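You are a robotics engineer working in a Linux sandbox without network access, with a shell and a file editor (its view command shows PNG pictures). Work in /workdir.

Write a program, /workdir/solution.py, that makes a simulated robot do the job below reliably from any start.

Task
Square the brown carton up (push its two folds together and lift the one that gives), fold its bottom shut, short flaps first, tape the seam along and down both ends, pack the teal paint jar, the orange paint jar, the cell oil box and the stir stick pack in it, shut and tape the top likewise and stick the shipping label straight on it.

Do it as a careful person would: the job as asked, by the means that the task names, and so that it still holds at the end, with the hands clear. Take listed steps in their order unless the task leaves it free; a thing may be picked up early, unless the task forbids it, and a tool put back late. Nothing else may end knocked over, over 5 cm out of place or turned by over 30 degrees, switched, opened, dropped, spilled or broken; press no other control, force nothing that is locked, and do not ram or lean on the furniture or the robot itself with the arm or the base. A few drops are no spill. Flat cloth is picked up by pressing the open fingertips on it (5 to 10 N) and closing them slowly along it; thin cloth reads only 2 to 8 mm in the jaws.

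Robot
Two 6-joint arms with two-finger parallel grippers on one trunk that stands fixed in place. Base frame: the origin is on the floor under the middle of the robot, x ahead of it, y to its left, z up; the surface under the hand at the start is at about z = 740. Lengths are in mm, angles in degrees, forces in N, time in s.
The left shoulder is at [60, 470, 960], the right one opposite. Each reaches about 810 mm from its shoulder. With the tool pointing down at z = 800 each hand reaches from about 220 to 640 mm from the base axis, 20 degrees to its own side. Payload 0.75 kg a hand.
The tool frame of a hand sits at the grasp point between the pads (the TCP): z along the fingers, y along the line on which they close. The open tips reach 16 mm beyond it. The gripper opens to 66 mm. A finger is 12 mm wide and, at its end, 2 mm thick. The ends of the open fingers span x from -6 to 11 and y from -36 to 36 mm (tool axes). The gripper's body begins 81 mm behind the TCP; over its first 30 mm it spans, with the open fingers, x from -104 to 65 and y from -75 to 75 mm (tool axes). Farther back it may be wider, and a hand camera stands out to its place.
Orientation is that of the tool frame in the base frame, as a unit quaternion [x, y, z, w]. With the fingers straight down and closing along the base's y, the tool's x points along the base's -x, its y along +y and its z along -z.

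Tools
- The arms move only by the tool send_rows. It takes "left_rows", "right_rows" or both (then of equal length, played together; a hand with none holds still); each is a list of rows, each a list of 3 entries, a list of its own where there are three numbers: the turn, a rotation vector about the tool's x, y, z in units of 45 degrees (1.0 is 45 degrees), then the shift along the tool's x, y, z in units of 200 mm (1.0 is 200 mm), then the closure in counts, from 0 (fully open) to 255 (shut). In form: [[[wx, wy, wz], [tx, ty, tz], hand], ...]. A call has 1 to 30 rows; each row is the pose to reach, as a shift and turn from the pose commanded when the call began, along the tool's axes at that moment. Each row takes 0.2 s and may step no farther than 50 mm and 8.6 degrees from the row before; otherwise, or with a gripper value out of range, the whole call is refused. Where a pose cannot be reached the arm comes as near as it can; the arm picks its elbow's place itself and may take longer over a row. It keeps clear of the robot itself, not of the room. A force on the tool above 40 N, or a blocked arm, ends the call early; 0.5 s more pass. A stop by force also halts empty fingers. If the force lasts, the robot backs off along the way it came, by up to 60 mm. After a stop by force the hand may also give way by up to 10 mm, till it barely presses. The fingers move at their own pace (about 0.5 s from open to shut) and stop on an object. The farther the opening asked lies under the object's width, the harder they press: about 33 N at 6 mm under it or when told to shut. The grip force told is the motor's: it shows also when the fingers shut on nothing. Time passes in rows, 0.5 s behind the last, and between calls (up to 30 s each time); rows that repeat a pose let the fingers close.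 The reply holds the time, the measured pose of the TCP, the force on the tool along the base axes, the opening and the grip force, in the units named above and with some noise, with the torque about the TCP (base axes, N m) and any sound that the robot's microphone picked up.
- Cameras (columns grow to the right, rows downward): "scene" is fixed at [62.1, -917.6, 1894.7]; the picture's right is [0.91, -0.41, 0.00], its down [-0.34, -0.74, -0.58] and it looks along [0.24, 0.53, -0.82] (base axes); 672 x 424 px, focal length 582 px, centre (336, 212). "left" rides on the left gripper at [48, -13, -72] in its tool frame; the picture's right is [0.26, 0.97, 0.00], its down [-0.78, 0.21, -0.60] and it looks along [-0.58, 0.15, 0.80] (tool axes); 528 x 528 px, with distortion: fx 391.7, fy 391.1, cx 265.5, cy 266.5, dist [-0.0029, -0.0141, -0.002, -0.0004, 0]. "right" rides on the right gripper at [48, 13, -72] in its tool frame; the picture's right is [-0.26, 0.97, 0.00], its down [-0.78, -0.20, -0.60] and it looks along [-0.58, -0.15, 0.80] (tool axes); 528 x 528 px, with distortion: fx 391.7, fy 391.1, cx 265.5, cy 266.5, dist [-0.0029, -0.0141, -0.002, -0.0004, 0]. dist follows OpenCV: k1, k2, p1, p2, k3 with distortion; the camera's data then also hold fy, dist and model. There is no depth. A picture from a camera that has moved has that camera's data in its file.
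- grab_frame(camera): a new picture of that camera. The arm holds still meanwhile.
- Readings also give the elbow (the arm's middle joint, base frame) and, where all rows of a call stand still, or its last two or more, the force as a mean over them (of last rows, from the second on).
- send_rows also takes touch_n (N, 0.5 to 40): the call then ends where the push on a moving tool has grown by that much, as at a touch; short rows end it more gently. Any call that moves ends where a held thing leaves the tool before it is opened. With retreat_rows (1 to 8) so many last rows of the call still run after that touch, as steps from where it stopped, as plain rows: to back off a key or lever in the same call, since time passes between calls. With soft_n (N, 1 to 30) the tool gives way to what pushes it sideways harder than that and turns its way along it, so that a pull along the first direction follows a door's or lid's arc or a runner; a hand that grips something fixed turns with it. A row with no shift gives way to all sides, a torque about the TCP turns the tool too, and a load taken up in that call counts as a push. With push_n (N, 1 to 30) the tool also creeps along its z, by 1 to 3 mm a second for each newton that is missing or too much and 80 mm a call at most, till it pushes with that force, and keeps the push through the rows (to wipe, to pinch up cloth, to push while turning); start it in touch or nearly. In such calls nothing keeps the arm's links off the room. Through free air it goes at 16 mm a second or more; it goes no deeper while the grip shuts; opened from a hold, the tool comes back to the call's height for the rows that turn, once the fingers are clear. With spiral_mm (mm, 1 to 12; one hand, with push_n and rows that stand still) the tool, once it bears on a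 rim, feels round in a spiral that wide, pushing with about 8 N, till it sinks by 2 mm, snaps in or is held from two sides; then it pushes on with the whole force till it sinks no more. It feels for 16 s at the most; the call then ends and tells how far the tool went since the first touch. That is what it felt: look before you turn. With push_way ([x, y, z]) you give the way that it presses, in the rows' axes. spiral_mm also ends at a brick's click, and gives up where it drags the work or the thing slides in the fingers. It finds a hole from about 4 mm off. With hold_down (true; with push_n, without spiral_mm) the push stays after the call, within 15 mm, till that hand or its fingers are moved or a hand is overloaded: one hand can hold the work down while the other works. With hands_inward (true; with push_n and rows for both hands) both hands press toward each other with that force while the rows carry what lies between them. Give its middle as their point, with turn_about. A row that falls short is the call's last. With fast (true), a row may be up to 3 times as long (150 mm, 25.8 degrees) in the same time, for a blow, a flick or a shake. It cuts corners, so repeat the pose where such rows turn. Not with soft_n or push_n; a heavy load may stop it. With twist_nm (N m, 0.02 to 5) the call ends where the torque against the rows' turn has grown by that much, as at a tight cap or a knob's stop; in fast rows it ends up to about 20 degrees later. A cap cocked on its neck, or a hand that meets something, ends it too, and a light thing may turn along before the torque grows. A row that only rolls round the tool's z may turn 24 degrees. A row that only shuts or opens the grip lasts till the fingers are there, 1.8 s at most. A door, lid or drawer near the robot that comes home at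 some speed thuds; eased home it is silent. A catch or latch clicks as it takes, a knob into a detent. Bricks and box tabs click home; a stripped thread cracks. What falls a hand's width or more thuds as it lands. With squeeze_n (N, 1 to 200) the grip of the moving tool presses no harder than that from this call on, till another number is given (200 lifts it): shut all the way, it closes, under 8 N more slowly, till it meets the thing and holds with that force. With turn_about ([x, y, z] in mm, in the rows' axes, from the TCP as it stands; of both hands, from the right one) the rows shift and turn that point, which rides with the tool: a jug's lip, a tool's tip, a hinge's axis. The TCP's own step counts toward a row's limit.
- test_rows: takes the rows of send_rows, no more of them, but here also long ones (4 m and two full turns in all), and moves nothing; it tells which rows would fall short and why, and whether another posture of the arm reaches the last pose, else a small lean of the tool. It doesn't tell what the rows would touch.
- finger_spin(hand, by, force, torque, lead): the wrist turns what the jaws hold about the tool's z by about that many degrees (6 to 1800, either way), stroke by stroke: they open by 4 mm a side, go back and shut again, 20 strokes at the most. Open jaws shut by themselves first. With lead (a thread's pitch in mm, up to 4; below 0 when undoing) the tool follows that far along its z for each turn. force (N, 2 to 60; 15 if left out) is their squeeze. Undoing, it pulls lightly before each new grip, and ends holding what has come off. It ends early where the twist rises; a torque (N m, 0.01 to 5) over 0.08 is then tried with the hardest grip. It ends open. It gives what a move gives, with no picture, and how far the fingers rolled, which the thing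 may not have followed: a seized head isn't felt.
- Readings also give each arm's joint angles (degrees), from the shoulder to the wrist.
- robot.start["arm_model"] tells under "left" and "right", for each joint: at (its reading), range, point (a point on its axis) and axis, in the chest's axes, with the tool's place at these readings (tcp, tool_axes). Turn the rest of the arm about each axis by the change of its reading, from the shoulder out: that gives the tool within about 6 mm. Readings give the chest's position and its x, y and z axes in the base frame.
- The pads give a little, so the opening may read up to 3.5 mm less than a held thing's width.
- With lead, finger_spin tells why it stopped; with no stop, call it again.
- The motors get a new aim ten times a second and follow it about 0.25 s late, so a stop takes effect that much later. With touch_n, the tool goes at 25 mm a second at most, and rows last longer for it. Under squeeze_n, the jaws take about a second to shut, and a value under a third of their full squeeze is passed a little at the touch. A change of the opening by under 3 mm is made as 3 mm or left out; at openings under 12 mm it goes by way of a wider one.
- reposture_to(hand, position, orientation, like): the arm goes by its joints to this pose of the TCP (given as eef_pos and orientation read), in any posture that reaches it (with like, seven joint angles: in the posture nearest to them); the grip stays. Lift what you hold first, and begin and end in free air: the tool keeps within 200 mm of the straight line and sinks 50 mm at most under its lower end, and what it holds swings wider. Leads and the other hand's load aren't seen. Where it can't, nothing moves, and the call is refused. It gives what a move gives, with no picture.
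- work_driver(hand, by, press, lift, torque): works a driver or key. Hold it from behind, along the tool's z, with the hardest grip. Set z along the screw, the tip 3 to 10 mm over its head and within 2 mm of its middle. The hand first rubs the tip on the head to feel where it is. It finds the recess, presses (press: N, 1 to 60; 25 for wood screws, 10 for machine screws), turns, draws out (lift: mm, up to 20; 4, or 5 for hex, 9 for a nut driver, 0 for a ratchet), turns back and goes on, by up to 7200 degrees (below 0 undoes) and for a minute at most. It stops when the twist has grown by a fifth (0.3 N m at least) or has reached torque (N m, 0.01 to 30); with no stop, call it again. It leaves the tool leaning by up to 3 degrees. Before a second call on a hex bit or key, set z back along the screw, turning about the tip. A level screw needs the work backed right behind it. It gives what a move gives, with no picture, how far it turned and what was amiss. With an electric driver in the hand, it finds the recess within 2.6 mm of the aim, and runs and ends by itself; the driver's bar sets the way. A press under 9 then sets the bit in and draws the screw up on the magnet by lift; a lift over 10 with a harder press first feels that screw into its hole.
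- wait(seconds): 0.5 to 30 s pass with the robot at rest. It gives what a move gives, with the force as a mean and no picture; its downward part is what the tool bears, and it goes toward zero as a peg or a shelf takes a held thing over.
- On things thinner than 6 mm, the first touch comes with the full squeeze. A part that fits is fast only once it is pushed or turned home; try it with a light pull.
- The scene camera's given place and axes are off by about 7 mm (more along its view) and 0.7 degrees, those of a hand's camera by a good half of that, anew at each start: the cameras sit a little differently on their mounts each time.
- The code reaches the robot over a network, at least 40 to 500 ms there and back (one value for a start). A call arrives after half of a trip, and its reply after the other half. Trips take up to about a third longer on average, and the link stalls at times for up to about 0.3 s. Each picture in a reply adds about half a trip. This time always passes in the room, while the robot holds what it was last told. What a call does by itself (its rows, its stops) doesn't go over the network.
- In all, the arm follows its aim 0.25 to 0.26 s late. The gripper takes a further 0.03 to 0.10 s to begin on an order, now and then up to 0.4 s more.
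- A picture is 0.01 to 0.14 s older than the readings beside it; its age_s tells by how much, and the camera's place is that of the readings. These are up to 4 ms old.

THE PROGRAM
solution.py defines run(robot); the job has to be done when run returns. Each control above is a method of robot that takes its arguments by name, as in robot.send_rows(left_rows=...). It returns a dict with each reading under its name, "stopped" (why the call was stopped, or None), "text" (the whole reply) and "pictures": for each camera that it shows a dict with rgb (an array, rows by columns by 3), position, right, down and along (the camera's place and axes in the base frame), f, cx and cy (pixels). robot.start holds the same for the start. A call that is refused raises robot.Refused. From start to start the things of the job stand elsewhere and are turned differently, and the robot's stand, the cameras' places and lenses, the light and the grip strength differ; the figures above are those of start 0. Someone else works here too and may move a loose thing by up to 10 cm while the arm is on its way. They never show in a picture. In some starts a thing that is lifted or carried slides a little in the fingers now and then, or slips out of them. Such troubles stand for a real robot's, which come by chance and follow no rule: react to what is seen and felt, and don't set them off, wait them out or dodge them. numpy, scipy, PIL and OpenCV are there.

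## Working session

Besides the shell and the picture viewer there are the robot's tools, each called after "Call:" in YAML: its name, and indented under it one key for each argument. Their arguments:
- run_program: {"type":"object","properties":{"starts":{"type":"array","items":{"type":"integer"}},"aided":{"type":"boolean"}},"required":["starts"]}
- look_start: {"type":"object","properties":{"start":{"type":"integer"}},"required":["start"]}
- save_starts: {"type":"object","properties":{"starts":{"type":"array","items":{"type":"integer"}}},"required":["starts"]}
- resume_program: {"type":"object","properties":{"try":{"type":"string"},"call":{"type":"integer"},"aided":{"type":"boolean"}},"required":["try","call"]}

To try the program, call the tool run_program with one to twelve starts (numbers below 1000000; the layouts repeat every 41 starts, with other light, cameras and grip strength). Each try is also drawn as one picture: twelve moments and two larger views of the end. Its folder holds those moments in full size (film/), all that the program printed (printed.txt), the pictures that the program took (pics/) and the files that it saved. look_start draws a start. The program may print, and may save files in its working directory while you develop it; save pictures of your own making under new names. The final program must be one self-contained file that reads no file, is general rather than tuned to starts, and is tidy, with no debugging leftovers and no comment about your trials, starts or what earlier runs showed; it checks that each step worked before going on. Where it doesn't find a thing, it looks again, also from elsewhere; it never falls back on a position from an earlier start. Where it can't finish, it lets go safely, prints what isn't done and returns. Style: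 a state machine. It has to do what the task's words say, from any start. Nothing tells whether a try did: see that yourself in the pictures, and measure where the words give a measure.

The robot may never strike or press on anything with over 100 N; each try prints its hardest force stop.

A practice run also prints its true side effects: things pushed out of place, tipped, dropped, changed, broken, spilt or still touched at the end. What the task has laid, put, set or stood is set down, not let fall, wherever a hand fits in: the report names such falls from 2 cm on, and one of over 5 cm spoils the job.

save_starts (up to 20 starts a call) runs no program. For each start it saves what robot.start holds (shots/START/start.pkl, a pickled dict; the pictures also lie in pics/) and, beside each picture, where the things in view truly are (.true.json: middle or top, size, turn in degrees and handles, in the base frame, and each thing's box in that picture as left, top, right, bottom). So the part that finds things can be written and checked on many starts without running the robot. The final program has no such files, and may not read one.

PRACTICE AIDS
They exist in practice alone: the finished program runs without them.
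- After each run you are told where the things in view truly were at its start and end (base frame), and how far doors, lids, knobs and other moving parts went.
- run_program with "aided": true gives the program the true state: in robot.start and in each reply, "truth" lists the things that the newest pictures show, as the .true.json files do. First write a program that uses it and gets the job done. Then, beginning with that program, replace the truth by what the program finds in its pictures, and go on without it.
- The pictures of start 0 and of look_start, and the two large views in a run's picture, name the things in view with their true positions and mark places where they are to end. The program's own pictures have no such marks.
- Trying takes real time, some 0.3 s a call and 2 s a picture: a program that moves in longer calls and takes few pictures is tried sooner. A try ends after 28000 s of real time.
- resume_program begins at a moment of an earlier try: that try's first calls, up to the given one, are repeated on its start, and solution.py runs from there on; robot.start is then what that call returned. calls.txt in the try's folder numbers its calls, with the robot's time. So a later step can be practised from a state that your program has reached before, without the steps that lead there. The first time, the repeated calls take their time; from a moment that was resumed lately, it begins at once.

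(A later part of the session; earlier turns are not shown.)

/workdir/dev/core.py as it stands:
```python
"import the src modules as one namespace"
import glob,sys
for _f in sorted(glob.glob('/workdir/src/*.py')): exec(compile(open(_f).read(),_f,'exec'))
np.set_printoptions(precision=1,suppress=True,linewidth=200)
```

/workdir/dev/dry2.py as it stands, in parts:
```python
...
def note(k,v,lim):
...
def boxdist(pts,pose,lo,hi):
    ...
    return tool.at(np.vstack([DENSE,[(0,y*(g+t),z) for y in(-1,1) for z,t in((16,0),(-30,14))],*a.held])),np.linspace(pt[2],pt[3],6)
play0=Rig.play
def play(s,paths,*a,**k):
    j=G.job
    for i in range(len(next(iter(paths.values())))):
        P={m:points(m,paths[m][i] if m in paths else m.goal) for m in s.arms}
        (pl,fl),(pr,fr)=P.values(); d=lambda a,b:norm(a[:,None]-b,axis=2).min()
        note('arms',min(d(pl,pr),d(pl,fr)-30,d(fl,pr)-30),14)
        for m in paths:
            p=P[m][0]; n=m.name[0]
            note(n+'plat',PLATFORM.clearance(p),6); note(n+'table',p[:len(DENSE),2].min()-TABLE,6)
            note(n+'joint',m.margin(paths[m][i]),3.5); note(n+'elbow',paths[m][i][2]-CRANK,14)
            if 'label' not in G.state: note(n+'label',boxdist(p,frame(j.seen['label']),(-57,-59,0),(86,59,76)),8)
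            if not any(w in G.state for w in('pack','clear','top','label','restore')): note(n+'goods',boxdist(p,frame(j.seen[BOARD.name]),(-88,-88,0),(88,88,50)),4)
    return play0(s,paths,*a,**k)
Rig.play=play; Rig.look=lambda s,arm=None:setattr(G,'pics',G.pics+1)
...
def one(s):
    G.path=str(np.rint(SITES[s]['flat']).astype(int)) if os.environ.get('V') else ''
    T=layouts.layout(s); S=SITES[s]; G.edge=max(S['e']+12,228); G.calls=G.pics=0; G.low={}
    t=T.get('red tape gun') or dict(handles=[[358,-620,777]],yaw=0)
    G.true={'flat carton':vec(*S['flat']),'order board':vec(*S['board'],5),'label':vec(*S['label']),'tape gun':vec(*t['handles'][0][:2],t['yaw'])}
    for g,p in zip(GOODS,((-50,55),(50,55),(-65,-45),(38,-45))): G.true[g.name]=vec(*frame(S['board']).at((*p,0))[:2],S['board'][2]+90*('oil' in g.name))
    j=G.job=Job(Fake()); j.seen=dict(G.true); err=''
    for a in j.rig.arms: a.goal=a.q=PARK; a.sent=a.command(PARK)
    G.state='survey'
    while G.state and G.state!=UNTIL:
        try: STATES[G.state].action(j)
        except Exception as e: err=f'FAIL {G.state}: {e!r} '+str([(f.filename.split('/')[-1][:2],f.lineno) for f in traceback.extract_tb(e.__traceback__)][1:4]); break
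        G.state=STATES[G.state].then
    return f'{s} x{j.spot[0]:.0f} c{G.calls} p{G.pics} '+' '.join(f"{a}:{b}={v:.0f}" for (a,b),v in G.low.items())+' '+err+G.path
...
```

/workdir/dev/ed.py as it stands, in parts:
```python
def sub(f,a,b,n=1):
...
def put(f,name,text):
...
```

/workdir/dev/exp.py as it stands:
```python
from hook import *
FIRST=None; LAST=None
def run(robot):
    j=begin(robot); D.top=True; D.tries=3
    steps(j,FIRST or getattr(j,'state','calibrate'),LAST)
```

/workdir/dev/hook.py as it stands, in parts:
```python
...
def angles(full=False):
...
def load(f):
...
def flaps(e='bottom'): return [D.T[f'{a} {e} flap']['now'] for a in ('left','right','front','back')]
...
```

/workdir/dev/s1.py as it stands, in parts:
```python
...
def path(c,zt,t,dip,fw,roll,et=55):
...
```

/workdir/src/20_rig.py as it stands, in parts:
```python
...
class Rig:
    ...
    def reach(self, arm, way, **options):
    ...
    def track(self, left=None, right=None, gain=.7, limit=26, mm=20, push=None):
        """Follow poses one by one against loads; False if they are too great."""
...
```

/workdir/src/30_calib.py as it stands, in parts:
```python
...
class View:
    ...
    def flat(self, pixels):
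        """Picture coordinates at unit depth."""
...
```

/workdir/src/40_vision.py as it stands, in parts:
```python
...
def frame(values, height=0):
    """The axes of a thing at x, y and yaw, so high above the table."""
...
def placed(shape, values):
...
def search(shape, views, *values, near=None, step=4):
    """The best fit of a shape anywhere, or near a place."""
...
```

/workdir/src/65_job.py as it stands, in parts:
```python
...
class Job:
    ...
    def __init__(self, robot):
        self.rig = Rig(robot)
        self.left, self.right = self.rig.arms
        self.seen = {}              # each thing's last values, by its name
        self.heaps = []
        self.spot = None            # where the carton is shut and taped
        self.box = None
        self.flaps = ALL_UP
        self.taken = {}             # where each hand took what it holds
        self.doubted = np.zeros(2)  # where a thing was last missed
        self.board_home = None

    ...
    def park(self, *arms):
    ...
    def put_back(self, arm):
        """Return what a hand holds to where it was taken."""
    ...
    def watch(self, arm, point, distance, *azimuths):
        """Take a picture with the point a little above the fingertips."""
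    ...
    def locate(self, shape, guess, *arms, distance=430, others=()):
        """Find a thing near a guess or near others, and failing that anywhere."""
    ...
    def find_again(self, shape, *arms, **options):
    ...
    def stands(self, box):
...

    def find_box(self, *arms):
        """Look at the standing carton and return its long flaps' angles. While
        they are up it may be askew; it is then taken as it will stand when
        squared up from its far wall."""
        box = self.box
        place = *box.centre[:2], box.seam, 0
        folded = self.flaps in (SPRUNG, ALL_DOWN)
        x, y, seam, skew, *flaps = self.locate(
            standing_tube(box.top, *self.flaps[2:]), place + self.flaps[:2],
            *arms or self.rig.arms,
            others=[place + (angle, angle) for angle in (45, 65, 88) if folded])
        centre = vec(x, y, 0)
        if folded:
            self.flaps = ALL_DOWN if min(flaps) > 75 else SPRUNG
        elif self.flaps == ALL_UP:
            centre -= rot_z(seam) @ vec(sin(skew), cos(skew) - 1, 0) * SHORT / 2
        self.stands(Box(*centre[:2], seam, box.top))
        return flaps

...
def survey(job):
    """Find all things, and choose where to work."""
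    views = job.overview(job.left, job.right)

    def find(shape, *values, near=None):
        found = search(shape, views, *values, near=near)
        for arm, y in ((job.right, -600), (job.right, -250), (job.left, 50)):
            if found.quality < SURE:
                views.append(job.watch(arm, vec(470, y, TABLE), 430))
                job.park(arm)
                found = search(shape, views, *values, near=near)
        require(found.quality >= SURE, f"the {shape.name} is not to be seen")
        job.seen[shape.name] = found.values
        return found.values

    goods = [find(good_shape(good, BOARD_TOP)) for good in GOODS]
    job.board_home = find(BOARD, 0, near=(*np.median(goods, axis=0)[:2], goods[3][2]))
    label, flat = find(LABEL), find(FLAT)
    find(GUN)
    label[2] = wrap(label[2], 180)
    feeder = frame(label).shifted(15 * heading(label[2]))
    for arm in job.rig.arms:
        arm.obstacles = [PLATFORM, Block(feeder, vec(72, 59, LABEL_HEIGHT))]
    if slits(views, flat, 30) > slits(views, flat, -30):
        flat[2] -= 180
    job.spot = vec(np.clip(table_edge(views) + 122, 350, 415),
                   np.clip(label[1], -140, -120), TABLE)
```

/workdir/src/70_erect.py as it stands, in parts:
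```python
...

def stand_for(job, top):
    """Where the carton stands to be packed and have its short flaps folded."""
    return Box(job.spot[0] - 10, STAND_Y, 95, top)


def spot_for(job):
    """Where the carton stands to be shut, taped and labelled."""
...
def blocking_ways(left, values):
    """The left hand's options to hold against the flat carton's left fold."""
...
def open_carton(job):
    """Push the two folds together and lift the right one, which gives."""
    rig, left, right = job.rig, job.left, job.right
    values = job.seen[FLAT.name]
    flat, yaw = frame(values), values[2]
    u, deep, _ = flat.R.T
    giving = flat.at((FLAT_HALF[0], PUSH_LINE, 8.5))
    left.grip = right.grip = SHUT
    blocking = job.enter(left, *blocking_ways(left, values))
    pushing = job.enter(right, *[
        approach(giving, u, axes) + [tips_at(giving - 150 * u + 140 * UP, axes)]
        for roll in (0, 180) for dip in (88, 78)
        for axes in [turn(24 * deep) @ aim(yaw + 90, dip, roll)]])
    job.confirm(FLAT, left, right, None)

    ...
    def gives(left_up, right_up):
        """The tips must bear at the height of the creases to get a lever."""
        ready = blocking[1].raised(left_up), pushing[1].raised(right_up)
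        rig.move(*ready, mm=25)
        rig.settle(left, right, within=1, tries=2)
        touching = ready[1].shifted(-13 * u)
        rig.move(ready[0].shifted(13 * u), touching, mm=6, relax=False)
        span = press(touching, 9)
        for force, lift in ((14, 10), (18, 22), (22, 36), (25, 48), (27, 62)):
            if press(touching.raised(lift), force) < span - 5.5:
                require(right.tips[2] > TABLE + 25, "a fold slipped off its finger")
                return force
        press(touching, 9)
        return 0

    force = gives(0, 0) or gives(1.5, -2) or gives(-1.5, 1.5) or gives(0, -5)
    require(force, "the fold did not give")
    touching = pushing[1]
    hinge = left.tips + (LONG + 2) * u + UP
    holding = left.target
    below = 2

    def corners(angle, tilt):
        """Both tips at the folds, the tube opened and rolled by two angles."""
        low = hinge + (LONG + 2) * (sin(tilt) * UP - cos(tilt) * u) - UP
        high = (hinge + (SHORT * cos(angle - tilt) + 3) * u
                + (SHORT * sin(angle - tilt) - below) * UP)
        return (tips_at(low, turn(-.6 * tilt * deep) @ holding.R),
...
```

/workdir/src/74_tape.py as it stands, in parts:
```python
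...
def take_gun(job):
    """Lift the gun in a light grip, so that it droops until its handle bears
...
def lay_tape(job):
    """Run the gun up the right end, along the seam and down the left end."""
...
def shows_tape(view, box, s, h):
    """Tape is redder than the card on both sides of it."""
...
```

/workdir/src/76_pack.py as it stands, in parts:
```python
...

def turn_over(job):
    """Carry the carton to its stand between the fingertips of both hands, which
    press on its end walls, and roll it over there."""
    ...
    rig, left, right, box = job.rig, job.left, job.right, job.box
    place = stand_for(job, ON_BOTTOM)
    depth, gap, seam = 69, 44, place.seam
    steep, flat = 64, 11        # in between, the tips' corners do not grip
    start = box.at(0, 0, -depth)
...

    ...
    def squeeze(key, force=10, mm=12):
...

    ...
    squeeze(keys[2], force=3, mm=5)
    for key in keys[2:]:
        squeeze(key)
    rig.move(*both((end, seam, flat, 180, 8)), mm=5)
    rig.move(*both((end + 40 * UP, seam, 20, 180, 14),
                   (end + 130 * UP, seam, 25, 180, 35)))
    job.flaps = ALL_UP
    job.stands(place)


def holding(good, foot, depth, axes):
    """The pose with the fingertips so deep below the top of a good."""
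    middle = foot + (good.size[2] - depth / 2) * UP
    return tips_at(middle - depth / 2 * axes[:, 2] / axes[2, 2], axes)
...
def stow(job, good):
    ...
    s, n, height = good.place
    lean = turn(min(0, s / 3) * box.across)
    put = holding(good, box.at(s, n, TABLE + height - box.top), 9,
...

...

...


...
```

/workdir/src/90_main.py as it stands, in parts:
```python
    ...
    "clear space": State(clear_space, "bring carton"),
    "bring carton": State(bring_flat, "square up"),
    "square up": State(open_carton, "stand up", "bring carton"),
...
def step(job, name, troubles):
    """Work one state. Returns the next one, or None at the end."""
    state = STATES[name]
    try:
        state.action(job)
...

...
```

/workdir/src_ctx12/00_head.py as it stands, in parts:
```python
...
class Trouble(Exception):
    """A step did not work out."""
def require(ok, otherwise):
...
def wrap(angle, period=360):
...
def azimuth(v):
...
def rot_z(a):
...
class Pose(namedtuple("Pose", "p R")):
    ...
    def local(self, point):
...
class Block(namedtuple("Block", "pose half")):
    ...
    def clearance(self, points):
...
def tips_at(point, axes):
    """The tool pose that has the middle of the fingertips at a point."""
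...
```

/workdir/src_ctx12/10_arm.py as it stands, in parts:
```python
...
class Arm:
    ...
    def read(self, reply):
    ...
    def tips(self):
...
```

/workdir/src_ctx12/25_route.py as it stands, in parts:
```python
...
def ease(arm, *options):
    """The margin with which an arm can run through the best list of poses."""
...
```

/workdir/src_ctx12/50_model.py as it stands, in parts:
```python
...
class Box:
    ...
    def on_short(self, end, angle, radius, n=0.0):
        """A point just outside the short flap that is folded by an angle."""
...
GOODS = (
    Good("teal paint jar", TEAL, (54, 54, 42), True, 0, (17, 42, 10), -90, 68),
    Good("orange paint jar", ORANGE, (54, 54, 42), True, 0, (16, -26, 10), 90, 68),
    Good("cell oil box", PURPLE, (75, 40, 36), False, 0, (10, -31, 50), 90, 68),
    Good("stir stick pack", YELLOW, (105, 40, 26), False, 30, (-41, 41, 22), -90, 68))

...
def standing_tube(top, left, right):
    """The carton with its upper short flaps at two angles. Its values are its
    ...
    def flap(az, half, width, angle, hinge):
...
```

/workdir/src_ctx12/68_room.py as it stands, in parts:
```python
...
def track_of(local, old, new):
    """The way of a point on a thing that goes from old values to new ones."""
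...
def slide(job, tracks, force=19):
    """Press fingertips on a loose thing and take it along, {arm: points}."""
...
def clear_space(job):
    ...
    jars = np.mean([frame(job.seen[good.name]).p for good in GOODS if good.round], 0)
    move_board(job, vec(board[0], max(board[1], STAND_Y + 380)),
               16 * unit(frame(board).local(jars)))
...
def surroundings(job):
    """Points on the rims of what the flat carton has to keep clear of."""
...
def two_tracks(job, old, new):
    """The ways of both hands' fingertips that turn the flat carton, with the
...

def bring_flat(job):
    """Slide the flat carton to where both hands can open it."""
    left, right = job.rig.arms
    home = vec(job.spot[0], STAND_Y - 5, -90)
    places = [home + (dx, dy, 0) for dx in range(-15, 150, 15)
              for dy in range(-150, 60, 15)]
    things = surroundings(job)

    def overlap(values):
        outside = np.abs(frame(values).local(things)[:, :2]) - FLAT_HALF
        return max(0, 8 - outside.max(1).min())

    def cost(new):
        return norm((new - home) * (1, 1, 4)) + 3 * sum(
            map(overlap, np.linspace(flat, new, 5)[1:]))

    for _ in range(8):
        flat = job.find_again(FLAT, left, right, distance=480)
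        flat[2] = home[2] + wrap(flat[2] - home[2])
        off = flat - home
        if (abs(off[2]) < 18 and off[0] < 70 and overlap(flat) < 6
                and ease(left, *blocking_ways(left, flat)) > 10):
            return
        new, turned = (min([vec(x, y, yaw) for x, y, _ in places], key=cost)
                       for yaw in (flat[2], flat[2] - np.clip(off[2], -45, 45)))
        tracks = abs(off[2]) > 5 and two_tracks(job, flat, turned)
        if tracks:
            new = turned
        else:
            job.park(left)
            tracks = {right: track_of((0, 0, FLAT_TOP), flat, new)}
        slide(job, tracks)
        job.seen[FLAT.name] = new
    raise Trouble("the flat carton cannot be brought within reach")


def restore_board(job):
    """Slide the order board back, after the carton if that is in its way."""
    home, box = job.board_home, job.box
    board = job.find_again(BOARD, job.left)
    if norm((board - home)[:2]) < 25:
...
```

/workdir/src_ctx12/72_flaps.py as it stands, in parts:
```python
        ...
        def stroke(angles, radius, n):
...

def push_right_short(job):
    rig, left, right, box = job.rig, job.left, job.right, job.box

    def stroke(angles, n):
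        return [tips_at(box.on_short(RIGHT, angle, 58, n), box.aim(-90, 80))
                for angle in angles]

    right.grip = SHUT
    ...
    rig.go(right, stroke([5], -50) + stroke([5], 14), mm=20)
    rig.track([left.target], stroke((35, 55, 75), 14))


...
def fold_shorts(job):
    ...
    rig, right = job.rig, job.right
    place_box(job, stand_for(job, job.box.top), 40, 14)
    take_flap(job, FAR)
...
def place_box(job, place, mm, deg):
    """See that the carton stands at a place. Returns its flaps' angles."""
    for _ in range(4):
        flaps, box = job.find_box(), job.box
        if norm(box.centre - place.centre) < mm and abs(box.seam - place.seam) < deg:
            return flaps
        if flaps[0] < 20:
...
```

```bash
cd /workdir && cp -r src src_ctx13 && for r in runs/122_*; do echo $r; grep -E "loc #[0-9]+ carton q[0-9]+,[0-9]+,[0-9]+,[0-9]+" $r/log.txt | cut -c1-125 | sed 's/ carton//; s/  loc //' | awk '{printf "%s\n",$0}' | head -14; done | head -90
```

```text
runs/122_start109
#266 q67,67,64,53 [347 -119 141 -2 48 51]  W90 B:88,94,48,53 T:0,-,1,0
#271 q64,64,61,46 [347 -118 141 -2 47 51]  W90 B:88,94,48,53 T:0,-,1,0
#347 q54,54,57,61 [348 -105 143 -1 85 86] d[1 2 0] W90 B:97,97,90,90
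#356 q68,61,62,68 [348 -105 143 -1 85 85] d[1 2 0] W90 B:97,97,90,90
runs/122_start115
#377 q75,75,75,63 [340 -116 141 0 50 53] d[0 3 -1] W88 B:89,97,48,53 T:0,-,1,-
#382 q73,73,73,61 [340 -117 141 0 49 52] d[0 2 -1] W88 B:89,97,48,53 T:0,-,1,-
#457 q66,66,68,70 [338 -106 141 0 86 85] d[0 2 -2] W88 B:92,97,90,90 T:0,-,1,-
#466 q74,66,70,74 [339 -107 142 1 87 86] d[1 0 -1] W88 B:92,97,90,90 T:0,-,1,-
#791 q73,73,75,64 [351 -115 141 -3 63 60]  W88 B:89,89,-,- T:92,94,53,47
#796 q74,74,76,63 [351 -115 142 -3 62 59]  W88 B:89,89,-,- T:92,94,53,47
#868 q68,68,67,69 [349 -106 143 -3 87 88]  W88 B:89,-,-,- T:93,94,90,90
#877 q73,66,67,73 [349 -106 143 -3 86 87]  W88 T:93,94,90,90
#890 q79,73,76,79 [354 -165 142 -3 89 88]  W88 B:89,-,-,- T:93,94,90,90
#912 q66,62,65,66 [354 -164 142 -2 87 88]  W88 T:92,94,90,90
#941 q66,60,64,66 [354 -163 142 -2 87 89]  W88 T:92,94,90,90
runs/122_start116
#315 q71,71,70,58 [343 -119 142 0 50 52] d[0 1 0] W88 B:92,91,48,53 T:0,-,1,-
#320 q72,72,70,58 [343 -119 142 0 50 52] d[0 1 0] W88 B:92,91,48,53 T:0,-,1,-
#396 q61,61,63,68 [343 -105 143 0 87 86] d[0 0 0] W88 B:92,93,90,90
#405 q75,65,69,75 [343 -105 143 1 87 86] d[0 0 0] W88 B:92,93,90,90
#730 q79,79,79,68 [353 -120 140 -2 61 61]  W87 B:89,89,90,- T:94,95,53,47
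#735 q79,79,79,68 [352 -120 140 -2 61 61]  W87 B:89,89,90,- T:94,95,53,47
#811 q68,68,70,72 [349 -110 142 -3 87 87]  W87 B:89,-,-,- T:95,95,90,90
#820 q76,67,69,76 [349 -110 142 -3 86 87]  W87 T:95,95,90,90
#833 q81,71,75,81 [353 -228 138 -4 89 89] d[0 0 0] W87 T:94,95,90,90
#855 q79,74,76,79 [352 -227 138 -2 87 89]  W87 T:94,95,90,90
#884 q79,75,77,79 [353 -227 138 -2 86 89]  W87 T:94,95,90,90
runs/122_start82
#276 q78,78,77,66 [348 -119 140 -4 49 52] d[0 2 0] W91 B:90,94,49,53 T:0,-,1,-
#281 q79,79,78,67 [349 -119 140 -3 50 53] d[0 2 0] W91 B:90,94,49,53 T:0,-,1,-
#356 q68,68,73,73 [349 -105 140 -3 68 64] d[0 2 0] W91 B:96,94,90,90
#365 q57,57,68,70 [350 -107 140 -3 88 87] d[2 0 0] W91 B:96,94,90,90
#440 q74,67,70,74 [350 -96 141 -3 86 86] d[1 1 0] W91 B:95,94,90,90
#449 q76,68,71,76 [350 -96 141 -3 87 86] d[1 0 0] W91 B:95,94,90,90
#770 q74,74,74,64 [354 -111 142 -1 50 53]  W90 B:-,89,90,- T:93,95,53,47
#775 q74,74,73,60 [354 -111 142 -1 50 53]  W90 B:-,89,90,- T:93,95,53,47
#848 q64,64,65,67 [353 -106 143 0 88 87]  W90 T:97,99,90,90
#857 q74,66,69,74 [353 -105 143 0 87 87]  W90 T:97,99,90,90
#870 q80,74,76,80 [360 -165 142 0 89 88]  W90 T:97,98,90,90
#891 q71,62,64,71 [360 -164 142 1 87 88]  W90 B:-,-,90,- T:96,98,90,90
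#920 q74,63,67,74 [360 -164 142 1 86 88]  W90 B:-,-,90,- T:96,98,90,90
runs/122_start84
#349 q65,65,60,50 [329 -111 143 -5 48 51] d[-3 5 0] W88 B:88,93,48,53 T:0,-,1,0
#354 q65,65,60,52 [330 -112 143 -4 48 52] d[-2 4 0] W88 B:88,93,48,53 T:0,-,1,-
#428 q52,52,55,58,0,50,0,52,16 [333 -105 143 -1 89 87] d[1 1 0] W88 B:91,92,90,90
#437 q65,46,61,65 [332 -105 142 -2 89 87] d[0 1 -1] W88 B:91,92,90,90
#742 q57,39,57,25,20,57 [348 -120 140 -5 3 3] d[1 0 0] W88 B:89,89,90,- T:89,96,0,0
#765 q65,65,66,60 [349 -118 140 -3 66 64]  W88 B:89,89,-,- T:89,96,52,47
#770 q65,65,68,62 [349 -118 140 -2 66 63]  W88 B:89,89,-,- T:89,96,52,47
#804 q65,65,69,61 [348 -118 140 -3 66 63]  W88 B:89,89,-,- T:89,96,52,47
#879 q58,58,59,64 [347 -111 142 -4 89 90]  W88 B:89,-,-,- T:91,96,90,90
#888 q64,62,61,64 [347 -112 142 -3 89 90]  W88 T:91,96,90,90
#901 q64,59,58,64 [352 -166 142 -5 90 90]  W88 B:89,-,-,- T:91,96,90,90
#923 q75,62,66,75 [350 -163 143 -2 85 90]  W88 T:91,96,90,90
#952 q74,62,64,74 [350 -163 143 -2 88 89]  W88 T:91,96,90,90
runs/122_start86
#276 q76,76,76,62 [395 -111 143 -2 50 54] d[0 1 0] W89 B:91,91,48,53 T:0,-,1,-
#281 q76,76,76,63 [395 -111 143 -1 50 54] d[0 1 0] W89 B:91,91,48,53 T:0,-,1,-
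#357 q66,66,67,71 [393 -101 143 -2 87 87] d[0 1 -1] W89 B:91,92,90,90
#366 q73,63,68,73 [393 -101 143 -1 86 86] d[-1 1 -1] W89 B:91,92,90,90
#698 q73,73,77,67 [398 -111 142 -2 64 60]  W89 B:-,89,-,- T:91,96,53,47
#703 q73,73,75,67 [398 -111 142 -2 64 60]  W89 B:-,89,-,- T:91,96,53,47
#778 q63,63,64,69 [396 -104 143 -2 89 90]  W89 T:95,96,90,90
#787 q72,67,67,72 [396 -104 143 -2 88 87]  W89 T:95,96,90,90
#800 q76,69,70,76 [408 -168 141 -3 89 90]  W89 T:95,96,90,90
#822 q77,69,71,77 [406 -167 141 -1 85 90]  W89 T:95,96,90,90
#851 q77,69,72,77 [406 -167 141 -1 85 90]  W89 T:95,96,90,90
runs/122_start87
#277 q79,79,79,66 [346 -115 139 -3 50 53] d[-2 2 -1] W90 B:89,95,49,53 T:0,-,1,-
#282 q80,80,80,63 [346 -115 139 -3 50 53] d[-1 2 -1] W90 B:89,95,49,53 T:0,-,1,-
#356 q61,61,69,73 [347 -102 140 -2 87 86] d[-2 1 -1] W89 B:95,96,90,90
#365 q75,64,71,75 [348 -103 140 -1 88 87] d[0 0 -1] W89 B:95,96,90,90
#679 q73,73,75,67 [354 -114 140 0 67 61]  W89 B:-,89,-,- T:93,97,53,48
#684 q72,72,75,67 [354 -114 140 0 66 62]  W89 B:89,89,-,- T:93,97,53,48
#759 q68,68,72,76 [353 -106 142 -1 89 89]  W89 B:89,-,-,- T:98,98,90,90
#768 q79,70,73,79 [352 -106 142 -1 88 87]  W89 T:98,98,90,90
#781 q76,61,69,76 [359 -317 140 -1 91 91] d[-2 -2 -1] W89 T:97,98,90,90
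#804 q67,44,56,67 [359 -317 141 2 86 87]  W89 T:97,98,90,90
#833 q67,43,56,67 [359 -316 141 2 87 87]  W89 T:97,97,90,90
runs/122_start92
#256 q71,71,72,60 [348 -116 143 -1 60 56]  W88 B:89,95,49,53 T:0,-,1,0
#261 q72,72,71,65 [348 -116 143 -1 53 56]  W88 B:89,95,49,53 T:0,-,1,0
#334 q55,55,67,70 [348 -106 145 -1 88 87] d[-1 2 0] W88 B:92,95,90,90
#343 q73,59,71,73 [348 -106 144 -1 87 86] d[-1 2 -1] W88 B:92,95,90,90
#381 q16,16,14,16,46,44,73,12,16 [355 -217 96 -5 93 94] d[-1 2 -1] W88 B:-,92,-,90 T:0,1,0,0
#394 q69,58,65,69 [355 -121 128 -3 86 92] d[-1 2 0] W88 B:90,-,-,- T:-1,0,0,0
#407 q69,62,65,69 [355 -121 127 -3 86 92]  W88 B:90,-,-,- T:-1,0,0,0
#420 q70,57,65,70 [354 -121 128 -3 86 92]  W88 B:90,-,-,- T:-1,0,0,0
```

```bash
cd /workdir && grep -E "con #|TROUBLE" runs/122_start84/log.txt | cut -c1-140 | sed -n 1,40p; echo; grep -hE "con #[0-9]+ carton" runs/122_*/log.txt | grep -oE " q[0-9]+" | tr -d ' q' | sort -n | head -20 | tr '\n' ' '
```

```text
  con #136 flat c q69 [360 -232 -84] d[-2 0 1] 
! TROUBLE 142 square up: a fold slipped off its finger ['70:66', '70:61', '00:24']
  con #161 flat c q72 [359 -248 -78] d[-3 -2 0] 
! TROUBLE 167 square up: a fold slipped off its finger ['70:66', '70:61', '00:24']
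  con #200 flat c q72 [349 -221 -89] d[-2 -1 0] 
  con #237 opened q74 [350 -230 -91 74] d[-1 -2 -1 -1] 
  con #252 carton q70 [349 -199 94 18 0 -1] d[2 1 0] 
  con #332 carton q60 [343 -110 136 -4 -1 -2] d[3 10 -5] 
  con #359 tape g q68 [344 -733 361] d[-2 2 -1] 
  con #373 carton q70 [322 -114 145 -9 49 53] d[-9 3 2] 
  con #442 carton q64 [330 -112 145 3 89 86] d[-1 -5 2] 
  con #471 teal p q55 [288 136 -8] d[-1 0 0] 
  con #493 teal p q77 [329 -11 2] d[-1 -1 0] 
  con #520 orange q77 [332 248 -21] d[0 -1 0] 
  con #542 orange q80 [330 -11 -1] d[0 0 0] 
  con #569 cell o q84 [363 71 146] d[-1 2 -1] 
  con #591 cell o q91 [330 -11 4] d[-1 -1 -1] 
  con #619 stir s q93 [422 149 58] d[0 -6 1] 
  con #641 stir s q90 [331 -10 2] d[0 0 -2] 
  con #665 carton q69 [339 -217 93 2 2 5]  
  con #747 carton q63 [349 -115 137 -4 2 -4]  
  con #775 tape g q70 [347 -732 362] d[-2 2 -1] 
  con #789 carton q68
! TROUBLE 789 tape top: the carton seems to have moved ['74:154', '74:127', '65:139', '65:112']
  con #809 tape g q68 [343 -732 362] d[-2 3 -1] 
  con #824 carton q67 [348 -118 140 -3 66 63]  
  con #909 label q78 [575 -29 -26] d[-1 1 0] 
  con #916 carton q69 [354 -163 143 -6 89 90]  

48 48 53 54 57 57 58 59 60 61 61 61 61 62 63 63 64 64 64 64 
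```

```bash
cd /workdir && cat dev/layouts.py | head -30; python3 - <<'P'
import glob,re,json
G=json.load(open('dev/guns.json'))
for f in sorted(glob.glob('runs/*/log.txt')):
    s=int(re.search(r'start(\d+)',f)[1])%41
    m=re.search(r'loc #\d+ tape g q\S+ \[(\S+) (\S+) (\S+)\]',open(f).read())
    if m and str(s) not in G: G[str(s)]=[float(m[1]),float(m[2]),(float(m[3])+180)%360-180]
json.dump(G,open('dev/guns.json','w')); print(sorted((int(k),v) for k,v in G.items()))
S=json.load(open('dev/sites.json'))
for k in sorted(G,key=int): print(k,G[k],[round(x) for x in S[int(k)]['flat']],[round(x) for x in S[int(k)]['board']],[round(x) for x in S[int(k)]['label']],S[int(k)]['e'])
P
```

```text
import json,glob,sys,cv2
sys.path.insert(0,'/workdir/dev')
from kin import *
def layout(s):
    T={}
    for s2 in (s+41,s):
      for f in glob.glob(f'/workdir/shots/{s2}/pics/*.true.json'):
        T.update({t['name']:t for t in json.load(open(f))['things']})
    return T
if __name__=='__main__':
  from mont import mont
  ims=[]; k=.19
  px=lambda p:(int((500-p[1])*k),int((760-p[0])*k))
  for s in range(41):
    T=layout(s); im=np.full((int(760*k),int(1300*k),3),255,np.uint8)
    def rect(c,sz,yaw,col): cv2.fillPoly(im,[np.array([px(V(c[0],c[1],0)+Rz(yaw)@V(i*sz[0]/2,j*sz[1]/2,0)) for i,j in((1,1),(1,-1),(-1,-1),(-1,1))])],col)
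    for n,col in (('order board',(170,210,230)),('label feeder',(120,120,120)),('teal paint jar',(140,140,0)),('orange paint jar',(0,140,255)),('cell oil box',(140,0,140)),('stir stick pack',(0,220,240)),('red tape gun',(0,0,255))):
        if n in T: rect(T[n]['centre'],T[n]['size'],T[n]['yaw'],col)
    if 'brown carton inside' in T:
        t=T['brown carton inside']; y=t['yaw']; c=V(*t['top'])+Rz(y)@V(75,44.5,0); rect(c,(360,251),y,(60,110,160))
    cv2.line(im,px((220,500)),px((220,-800)),(0,0,0))
    for y,r,c in((470,770,(255,0,0)),(470,580,(0,160,0)),(-470,580,(0,0,255))): cv2.circle(im,px((60,y)),int(r*k),c,1)
    cv2.putText(im,str(s),(3,14),0,.5,(0,0,0)); cv2.rectangle(im,(0,0),im.shape[1::-1],(0,0,0),2); ims.append(im)
  cv2.imwrite('/tmp/m.png',mont(ims,7,1))
[(0, [369.0, -679.0, -6.0]), (1, [375.0, -659.0, -4.0]), (2, [352.0, -732.0, 2.0]), (4, [399.0, -611.0, 18.0]), (5, [329.0, -784.0, -1.0]), (7, [358.0, -578.0, -12.0]), (10, [337.0, -537.0, 11.0]), (13, [378.0, -585.0, 0.0]), (17, [365.0, -694.0, 18.0]), (20, [411.0, -658.0, -18.0]), (22, [355.0, -630.0, -2.0]), (24, [359.0, -762.0, 8.0]), (27, [346.0, -774.0, 8.0]), (30, [451.0, -551.0, -20.0]), (33, [370.0, -748.0, 23.0]), (34, [364.0, -726.0, -5.0]), (38, [403.0, -653.0, 14.0])]
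0 [369.0, -679.0, -6.0] [366, -337, -83] [383, 32, -94] [558, -1, -21] 223.0
1 [375.0, -659.0, -4.0] [381, -266, -88] [377, 92, 5] [580, 50, -25] 214.0
2 [352.0, -732.0, 2.0] [410, -296, -72] [370, 69, 67] [581, -27, -26] 163.0
4 [399.0, -611.0, 18.0] [404, -277, -97] [408, 80, 71] [606, 105, -1] 262.0
5 [329.0, -784.0, -1.0] [496, -381, -59] [385, 77, -96] [564, -69, 10] 217.0
7 [358.0, -578.0, -12.0] [397, -163, -87] [384, 209, -91] [576, 122, -1] 196.0
10 [337.0, -537.0, 11.0] [377, -172, -103] [379, 167, -93] [546, 94, -15] 220.0
13 [378.0, -585.0, 0.0] [439, -258, -119] [399, 67, 95] [603, 102, -20] 172.0
17 [365.0, -694.0, 18.0] [418, -310, -112] [385, 10, -79] [582, -40, 21] 205.0
20 [411.0, -658.0, -18.0] [408, -355, -92] [405, -19, -70] [614, -68, 31] 277.0
22 [355.0, -630.0, -2.0] [443, -315, -62] [372, 173, -17] [575, 5, 16] 247.0
24 [359.0, -762.0, 8.0] [421, -370, -54] [373, 64, 81] [552, -142, -8] 223.0
27 [346.0, -774.0, 8.0] [375, -431, -77] [378, -24, -88] [553, -119, -8] 223.0
30 [451.0, -551.0, -20.0] [535, -273, -103] [450, 63, -93] [614, 79, 11] 301.9
33 [370.0, -748.0, 23.0] [511, -270, 1] [364, 95, 14] [578, -34, -11] 223.0
34 [364.0, -726.0, -5.0] [398, -392, -101] [388, -86, -87] [558, -95, -8] 235.0
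38 [403.0, -653.0, 14.0] [398, -316, -95] [423, -13, -89] [620, -70, 35] 268.0
```

```bash
cd /workdir && python3 - <<'P'
import sys; sys.path.insert(0,'dev')
from ed import *
# 1
sub('72','''    def stroke(angles, n):
        return [tips_at(box.on_short(RIGHT, angle, 58, n), box.aim(-90, 80))
                for angle in angles]
''','''    def stroke(angles, n, radius=58):
        return [tips_at(box.on_short(RIGHT, angle, radius, n), box.aim(-90, 80))
                for angle in angles]
''')
sub('72','''    rig.track([left.target], stroke((35, 55, 75), 14))
''','''    rig.track([left.target], stroke((35, 55, 72), 14, 53) + stroke([88], 14)
              + stroke((104, 80), 14, 62))
''')
sub('72','def push_right_short(job):\n','''def push_right_short(job):
    """Fold the right short flap. The fingertip slides outward on it, since a
    drag toward the hinge would pull the tube askew and jam the flap."""
''')
# 2
sub('50','(17, 42, 10)','(-17, 42, 10)'); sub('50','(16, -26, 10)','(-17, -26, 10)'); sub('50','(10, -31, 50)','(-8, -31, 50)'); sub('50','(-41, 41, 22)','(41, 41, 22)')
sub('76','min(0, s / 3)','max(0, s / 3)')
# 3
sub('72','stand_for(job, job.box.top), 40, 14)','stand_for(job, job.box.top), 30, 14)')
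# 4
sub('65','''        self.box = None
''','''        self.turn_y = None          # where it is turned over, clear of the gun
        self.box = None
''')
sub('65','''    label, flat = find(LABEL), find(FLAT)
    find(GUN)
''','''    label, flat, gun = find(LABEL), find(FLAT), find(GUN)
''')
sub('65','''                   np.clip(label[1], -140, -120), TABLE)
''','''                   np.clip(label[1], -140, -120), TABLE)
    job.turn_y = np.clip(frame(gun).at(GUN_OUTLINE)[:, 1].max() + 280, STAND_Y, -130)
''')
sub('68','max(board[1], STAND_Y + 380)','max(board[1], job.turn_y + 380)')
sub('70','''def stand_for(job, top):''','''def stand_for(job, top, y=STAND_Y):''')
sub('70','Box(job.spot[0] - 10, STAND_Y, 95, top)','Box(job.spot[0] - 10, y, 95, top)')
sub('76','''def turn_over(job):
    """Carry''','''def roll_over(job):
    """Carry''')
sub('76','''    place = stand_for(job, ON_BOTTOM)
    depth''','''    place = stand_for(job, ON_BOTTOM, job.turn_y)
    depth''')
sub('76','''    for key in keys[2:]:
        squeeze(key)
''','''    for key in keys[2:-2]:
        squeeze(key)
    job.flaps = ALL_UP
    job.stands(place)
    for key in keys[-2:]:
        squeeze(key)
''')
sub('76','''                   (end + 130 * UP, seam, 25, 180, 35)))
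    job.flaps = ALL_UP
    job.stands(place)
''','''                   (end + 130 * UP, seam, 25, 180, 35)))


def turn_over(job):
    if job.box.top == ON_FLAPS:
        roll_over(job)
    require(max(job.find_box()) < 20, "the carton does not stand open")
''')
# 5
put('65','Job.find_box','''
    def find_box(self, *arms):
        """Look at the standing carton and return its long flaps' angles. While
        they are up it may be askew; it is then taken as it will stand when
        squared up from its far wall."""
        box = self.box
        place = *box.centre[:2], box.seam, 0
        x, y, seam, skew, *flaps = self.locate(
            standing_tube(box.top, *self.flaps[2:]), place + self.flaps[:2],
            *arms or self.rig.arms,
            others=[place + ALL_DOWN[:2]] if self.flaps == SPRUNG else [])
        centre = vec(x, y, 0)
        if self.flaps == ALL_UP:
            centre -= rot_z(seam) @ vec(sin(skew), cos(skew) - 1, 0) * SHORT / 2
        self.stands(Box(*centre[:2], seam, box.top))
        return flaps
''')
put('74','tape','''
def check_tape(job):
    job.find_box()
    box = job.box
    for arm, end in ((job.left, LEFT), (job.right, RIGHT)):
        view = job.watch(arm, box.at(end * HALF_LONG, 0, 0), 280,
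                         *azimuth(-end * box.along) - vec(0, 20, 40))
        require(all(shows_tape(view, box, end * s, 0) for s in range(5, 96, 15)),
                "the tape does not cover the seam")
        require(all(shows_tape(view, box, end * HALF_LONG, h) for h in (-14, -36)),
                "the tape does not reach down both ends")


def tape(job):
    """Tape the seam along and down both ends."""
    place_box(job, spot_for(job), 25, 6)
    take_gun(job)
    lay_tape(job)
    job.put_back(job.right)
    check_tape(job)
    job.flaps = ALL_DOWN
''')
# 6
sub('70','giving = flat.at((FLAT_HALF[0], PUSH_LINE, 8.5))','giving = flat.at((FLAT_HALF[0], PUSH_LINE, job.fold_height))')
sub('70','''                require(right.tips[2] > TABLE + 25, "a fold slipped off its finger")
                return force
''','''                return force
''')
sub('70','''    require(force, "the fold did not give")
''','''    require(force, "the fold did not give")
    if right.tips[2] < TABLE + 25:
        job.fold_height -= 1.5
        raise Trouble("a finger slipped over its fold")
''')
sub('65','''        self.taken = {} ''','''        self.fold_height = 7.5      # at which the flat carton's fold is pushed
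        self.taken = {} ''')
P
grep -n "place_box\|stand_for" src/*.py | head -20; for r in runs/122_*; do grep -A1 -E "== fold (bottom|top) short" $r/log.txt >/dev/null; awk '/== fold (bottom|top) short/{f=1} f&&/loc #/{print $5,$6,$7,$8; f=0} /spot/{printf "%s %s %s: ",$(NF-2),$(NF-1),$NF}' $r/log.txt | tr '\n' ' '; echo; done
```

```text
src/70_erect.py:6:def stand_for(job, top, y=STAND_Y):
src/70_erect.py:109:    stand = stand_for(job, ON_FLAPS)
src/72_flaps.py:85:    place_box(job, stand_for(job, job.box.top), 30, 14)
src/72_flaps.py:138:def place_box(job, place, mm, deg):
src/72_flaps.py:155:    place_box(job, spot_for(job), 25, 8)
src/74_tape.py:164:    place_box(job, spot_for(job), 25, 6)
src/76_pack.py:8:    place_box(job, spot_for(job), 40, 10)
src/76_pack.py:10:    place = stand_for(job, ON_BOTTOM, job.turn_y)
src/76_pack.py:185:    stand = stand_for(job, ON_BOTTOM)
src/76_pack.py:187:    place_box(job, Box(x, y, stand.seam, top), 18, 12)
src/78_label.py:81:    place_box(job, Box(job.spot[0], pinch.y, SEAM, ON_BOTTOM), 25, 10)
[354 -121 740]: [362 -200 95 17 [349 -221 95 2 [356 -229 96 1 [357 -234 96 1 
[350 -120 740]: [345 -201 95 17 [338 -242 94 3 [343 -221 94 -1 
[351 -120 740]: [344 -202 94 17 [338 -219 93 -1 
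[357 -120 740]: [349 -206 94 15 [349 -220 96 2 
[350 -120 740]: [350 -201 94 16 [339 -220 93 0 
[402 -120 740]: [396 -204 94 16 [391 -221 96 1 
[357 -120 740]: [357 -201 94 16 [346 -221 96 1 
[360 -120 740]: [356 -196 96 16 
[402 -120 740]: [398 -218 95 15 [394 -221 94 1 [397 -232 94 1 [402 -245 94 1 
[354 -120 740]: [347 -199 96 18 [348 -229 97 2 [347 -234 99 1 
```

```bash
cd /workdir && python3 - <<'P'
import sys; sys.path.insert(0,'dev')
from ed import *
sub('72','stand_for(job, job.box.top), 30, 14)','stand_for(job, job.box.top), 40, 14)')
sub('72','''    """See that the carton stands at a place. Returns its flaps' angles."""''','''    """See that the carton stands at a place, and hardly farther from the left
    arm. Returns its flaps' angles."""''')
sub('72','''        if norm(box.centre - place.centre) < mm and abs(box.seam - place.seam) < deg:
''','''        off = box.centre - place.centre
        if norm(off) < mm and off[1] > -16 and abs(box.seam - place.seam) < deg:
''')
f='/workdir/dev/dry2.py'
sub(f,'''    return play0(s,paths''','''            if not any(w in G.state for w in('tape',)): note(n+'gun',gundist(p),20)
    if j.box and 'tape' not in G.state: note('boxgun',j.box.block.clearance(frame(j.seen['tape gun'],37).at(GUN_OUTLINE)),20)
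    return play0(s,paths''')
sub(f,'play0=Rig.play','''def gundist(p): return min(boxdist(p,frame(G.job.seen['tape gun']),*b) for b in(((-61,-12,0),(77,12,51)),((85,-28,0),(177,78,63)),((177,-47,0),(248,25,63))))
GUNS=json.load(open('/workdir/dev/guns.json'))
play0=Rig.play''')
sub(f,"'tape gun':vec(*t['handles'][0][:2],t['yaw'])}","'tape gun':vec(*GUNS.get(str(s),[G.edge+130,min(-540,placed(FLAT,vec(*S['flat']))[1][:,1].min()-205),0]))}")
P
python3 dev/dry2.py | cut -c1-230
```

```text
0 x357 c65 p17  FAIL square up: Trouble('a finger slipped over its fold') [('70', 69)]
1 x350 c55 p14  FAIL square up: Trouble('a finger slipped over its fold') [('70', 69)]
2 x350 c65 p17  FAIL square up: Trouble('a finger slipped over its fold') [('70', 69)]
3 x350 c65 p17  FAIL square up: Trouble('a finger slipped over its fold') [('70', 69)]
4 x396 c65 p17  FAIL square up: Trouble('a finger slipped over its fold') [('70', 69)]
5 x351 c75 p20  FAIL square up: Trouble('a finger slipped over its fold') [('70', 69)]
6 x360 c47 p12  FAIL square up: Trouble('a finger slipped over its fold') [('70', 69)]
7 x350 c47 p12  FAIL square up: Trouble('a finger slipped over its fold') [('70', 69)]
8 x350 c55 p14  FAIL square up: Trouble('a finger slipped over its fold') [('70', 69)]
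9 x357 c75 p20  FAIL square up: Trouble('a finger slipped over its fold') [('70', 69)]
10 x354 c65 p17 gives54:rgun=13 gives57:rgun=15 press47:rgun=20 FAIL square up: Trouble('a finger slipped over its fold') [('70', 69)]
11 x357 c55 p14  FAIL square up: Trouble('a finger slipped over its fold') [('70', 69)]
12 x354 c55 p14  FAIL square up: Trouble('a finger slipped over its fold') [('70', 69)]
13 x350 c75 p20  FAIL square up: Trouble('a finger slipped over its fold') [('70', 69)]
14 x350 c55 p14  FAIL square up: Trouble('a finger slipped over its fold') [('70', 69)]
15 x366 c55 p14  FAIL square up: Trouble('a finger slipped over its fold') [('70', 69)]
16 x350 c65 p17  FAIL square up: Trouble('a finger slipped over its fold') [('70', 69)]
17 x350 c75 p20  FAIL square up: Trouble('a finger slipped over its fold') [('70', 69)]
18 x402 c65 p17  FAIL square up: Trouble('a finger slipped over its fold') [('70', 69)]
19 x351 c65 p17  FAIL square up: Trouble('a finger slipped over its fold') [('70', 69)]
20 x411 c65 p17  FAIL square up: Trouble('a finger slipped over its fold') [('70', 69)]
21 x360 c57 p15  FAIL square up: Trouble('a finger slipped over its fold') [('70', 69)]
22 x381 c67 p18  FAIL square up: Trouble('a finger slipped over its fold') [('70', 69)]
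23 x354 c65 p17  FAIL square up: Trouble('a finger slipped over its fold') [('70', 69)]
24 x357 c95 p32  FAIL bring carton: Trouble('the flat carton cannot be brought within reach') [('68', 151)]
25 x378 c75 p20  FAIL square up: Trouble('a finger slipped over its fold') [('70', 69)]
26 x360 c65 p17  FAIL square up: Trouble('a finger slipped over its fold') [('70', 69)]
27 x357 c65 p17  FAIL square up: Trouble('a finger slipped over its fold') [('70', 69)]
28 x351 c57 p15  FAIL square up: Trouble('a finger slipped over its fold') [('70', 69)]
29 x411 c55 p14  FAIL square up: Trouble('a finger slipped over its fold') [('70', 69)]
30 x415 c75 p20 gives54:rgun=10 gives57:rgun=10 press47:rgun=14 FAIL square up: Trouble('a finger slipped over its fold') [('70', 69)]
31 x369 c74 p19  FAIL square up: Trouble('a finger slipped over its fold') [('70', 69)]
32 x360 c65 p17  FAIL square up: Trouble('a finger slipped over its fold') [('70', 69)]
33 x357 c85 p23  FAIL square up: Trouble('a finger slipped over its fold') [('70', 69)]
34 x369 c104 p34  FAIL bring carton: Trouble('the flat carton cannot be brought within reach') [('68', 151)]
35 x369 c57 p15  FAIL square up: Trouble('a finger slipped over its fold') [('70', 69)]
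36 x350 c57 p15  FAIL square up: Trouble('a finger slipped over its fold') [('70', 69)]
37 x369 c57 p15  FAIL square up: Trouble('a finger slipped over its fold') [('70', 69)]
38 x402 c65 p17  FAIL square up: Trouble('a finger slipped over its fold') [('70', 69)]
39 x363 c57 p15  FAIL square up: Trouble('a finger slipped over its fold') [('70', 69)]
40 x369 c65 p17  FAIL square up: Trouble('a finger slipped over its fold') [('70', 69)]
```

```bash
cd /workdir && python3 - <<'P'
import sys; sys.path.insert(0,'dev')
from ed import *
sub('70','PUSH_LINE, job.fold_height))','PUSH_LINE, 7.5 - 1.2 * job.failures))')
sub('70','''    if right.tips[2] < TABLE + 25:
        job.fold_height -= 1.5
        raise Trouble("a finger slipped over its fold")
''','''    require(right.tips[2] > TABLE + 25, "a finger slipped over its fold")
''')
sub('70','''    """Push the two folds together and lift the right one, which gives."""''','''    """Push the two folds together and lift the right one, which gives. A finger
    that bears too high slips over, so each new attempt bears lower."""''')
sub('65','''        self.fold_height = 7.5      # at which the flat carton's fold is pushed
''','''        self.failures = 0           # of the present state
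''')
sub('90','''    state = STATES[name]
''','''    state, job.failures = STATES[name], troubles[name]
''')
P
V=1 python3 dev/dry2.py -u "square up" 24 34 | cut -c1-530
```

```text
24 x357 c95 p32  FAIL bring carton: Trouble('the flat carton cannot be brought within reach') [('68', 151)][ 421 -370  -54] [ 421 -370  -54] [ 417 -330  -54] [ 417 -330  -54] [ 417 -330  -54] [ 417 -330  -54] [ 417 -330  -54] [ 417 -330  -54] [ 417 -330  -54]
34 x369 c104 p34  FAIL bring carton: Trouble('the flat carton cannot be brought within reach') [('68', 151)][ 398 -392 -101] [ 398 -392 -101] [ 369 -315 -101] [ 369 -315 -101] [ 369 -315 -101] [ 369 -315 -101] [ 369 -315 -101] [ 369 -315 -101] [ 369 -315 -101]
```

```bash
cd /workdir && cat > /tmp/t.py <<'P'
import sys; sys.path.insert(0,'/workdir/dev'); sys.argv=['x']
import dry2; from dry2 import *
dry2.UNTIL='square up'
t0=core.two_tracks
def t1(job,old,new):
    r=t0(job,old,new); print(np.rint(old),np.rint(new),r and np.rint(r[job.left][0])); return r
core.two_tracks=t1
for s in (24,34): print(one(s)[:30])
P
python3 /tmp/t.py | uniq; grep -E "flat c" runs/122_start116/log.txt | head -5;  grep -E "flat c" $(ls -d runs/*start106 | tail -1)/log.txt | head
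```

```text
[ 421. -370.  -54.] [ 342. -225.  -90.] None
[ 417. -330.  -54.] [ 342. -240.  -90.] None
24 x357 c95 p32  FAIL bring ca
[ 398. -392. -101.] [ 354. -255.  -90.] None
[ 369. -315. -101.] [ 354. -330.  -90.] None
34 x369 c104 p34  FAIL bring c
  loc #120 flat c q94 [396 -387 -100] d[2 -1 1] 
  loc #133 flat c q94 [373 -325 -94] d[1 -1 0] 
  loc #146 flat c q92 [349 -313 -92] d[0 -1 0] 
  loc #159 flat c q91 [349 -223 -83] d[-1 -2 1] 
  con #164 flat c q81 [352 -223 -83] d[1 -1 1] 
  loc #97 flat c q95 [422 -368 -53] d[3 0 1] 
  loc #110 flat c q94 [415 -312 -53] d[2 0 0] 
  loc #123 flat c q91 [337 -239 -86] d[-1 0 1] 
  loc #136 flat c q91 [356 -222 -86] d[1 0 1] 
  con #141 flat c q82 [359 -221 -86] d[4 1 1] 
```

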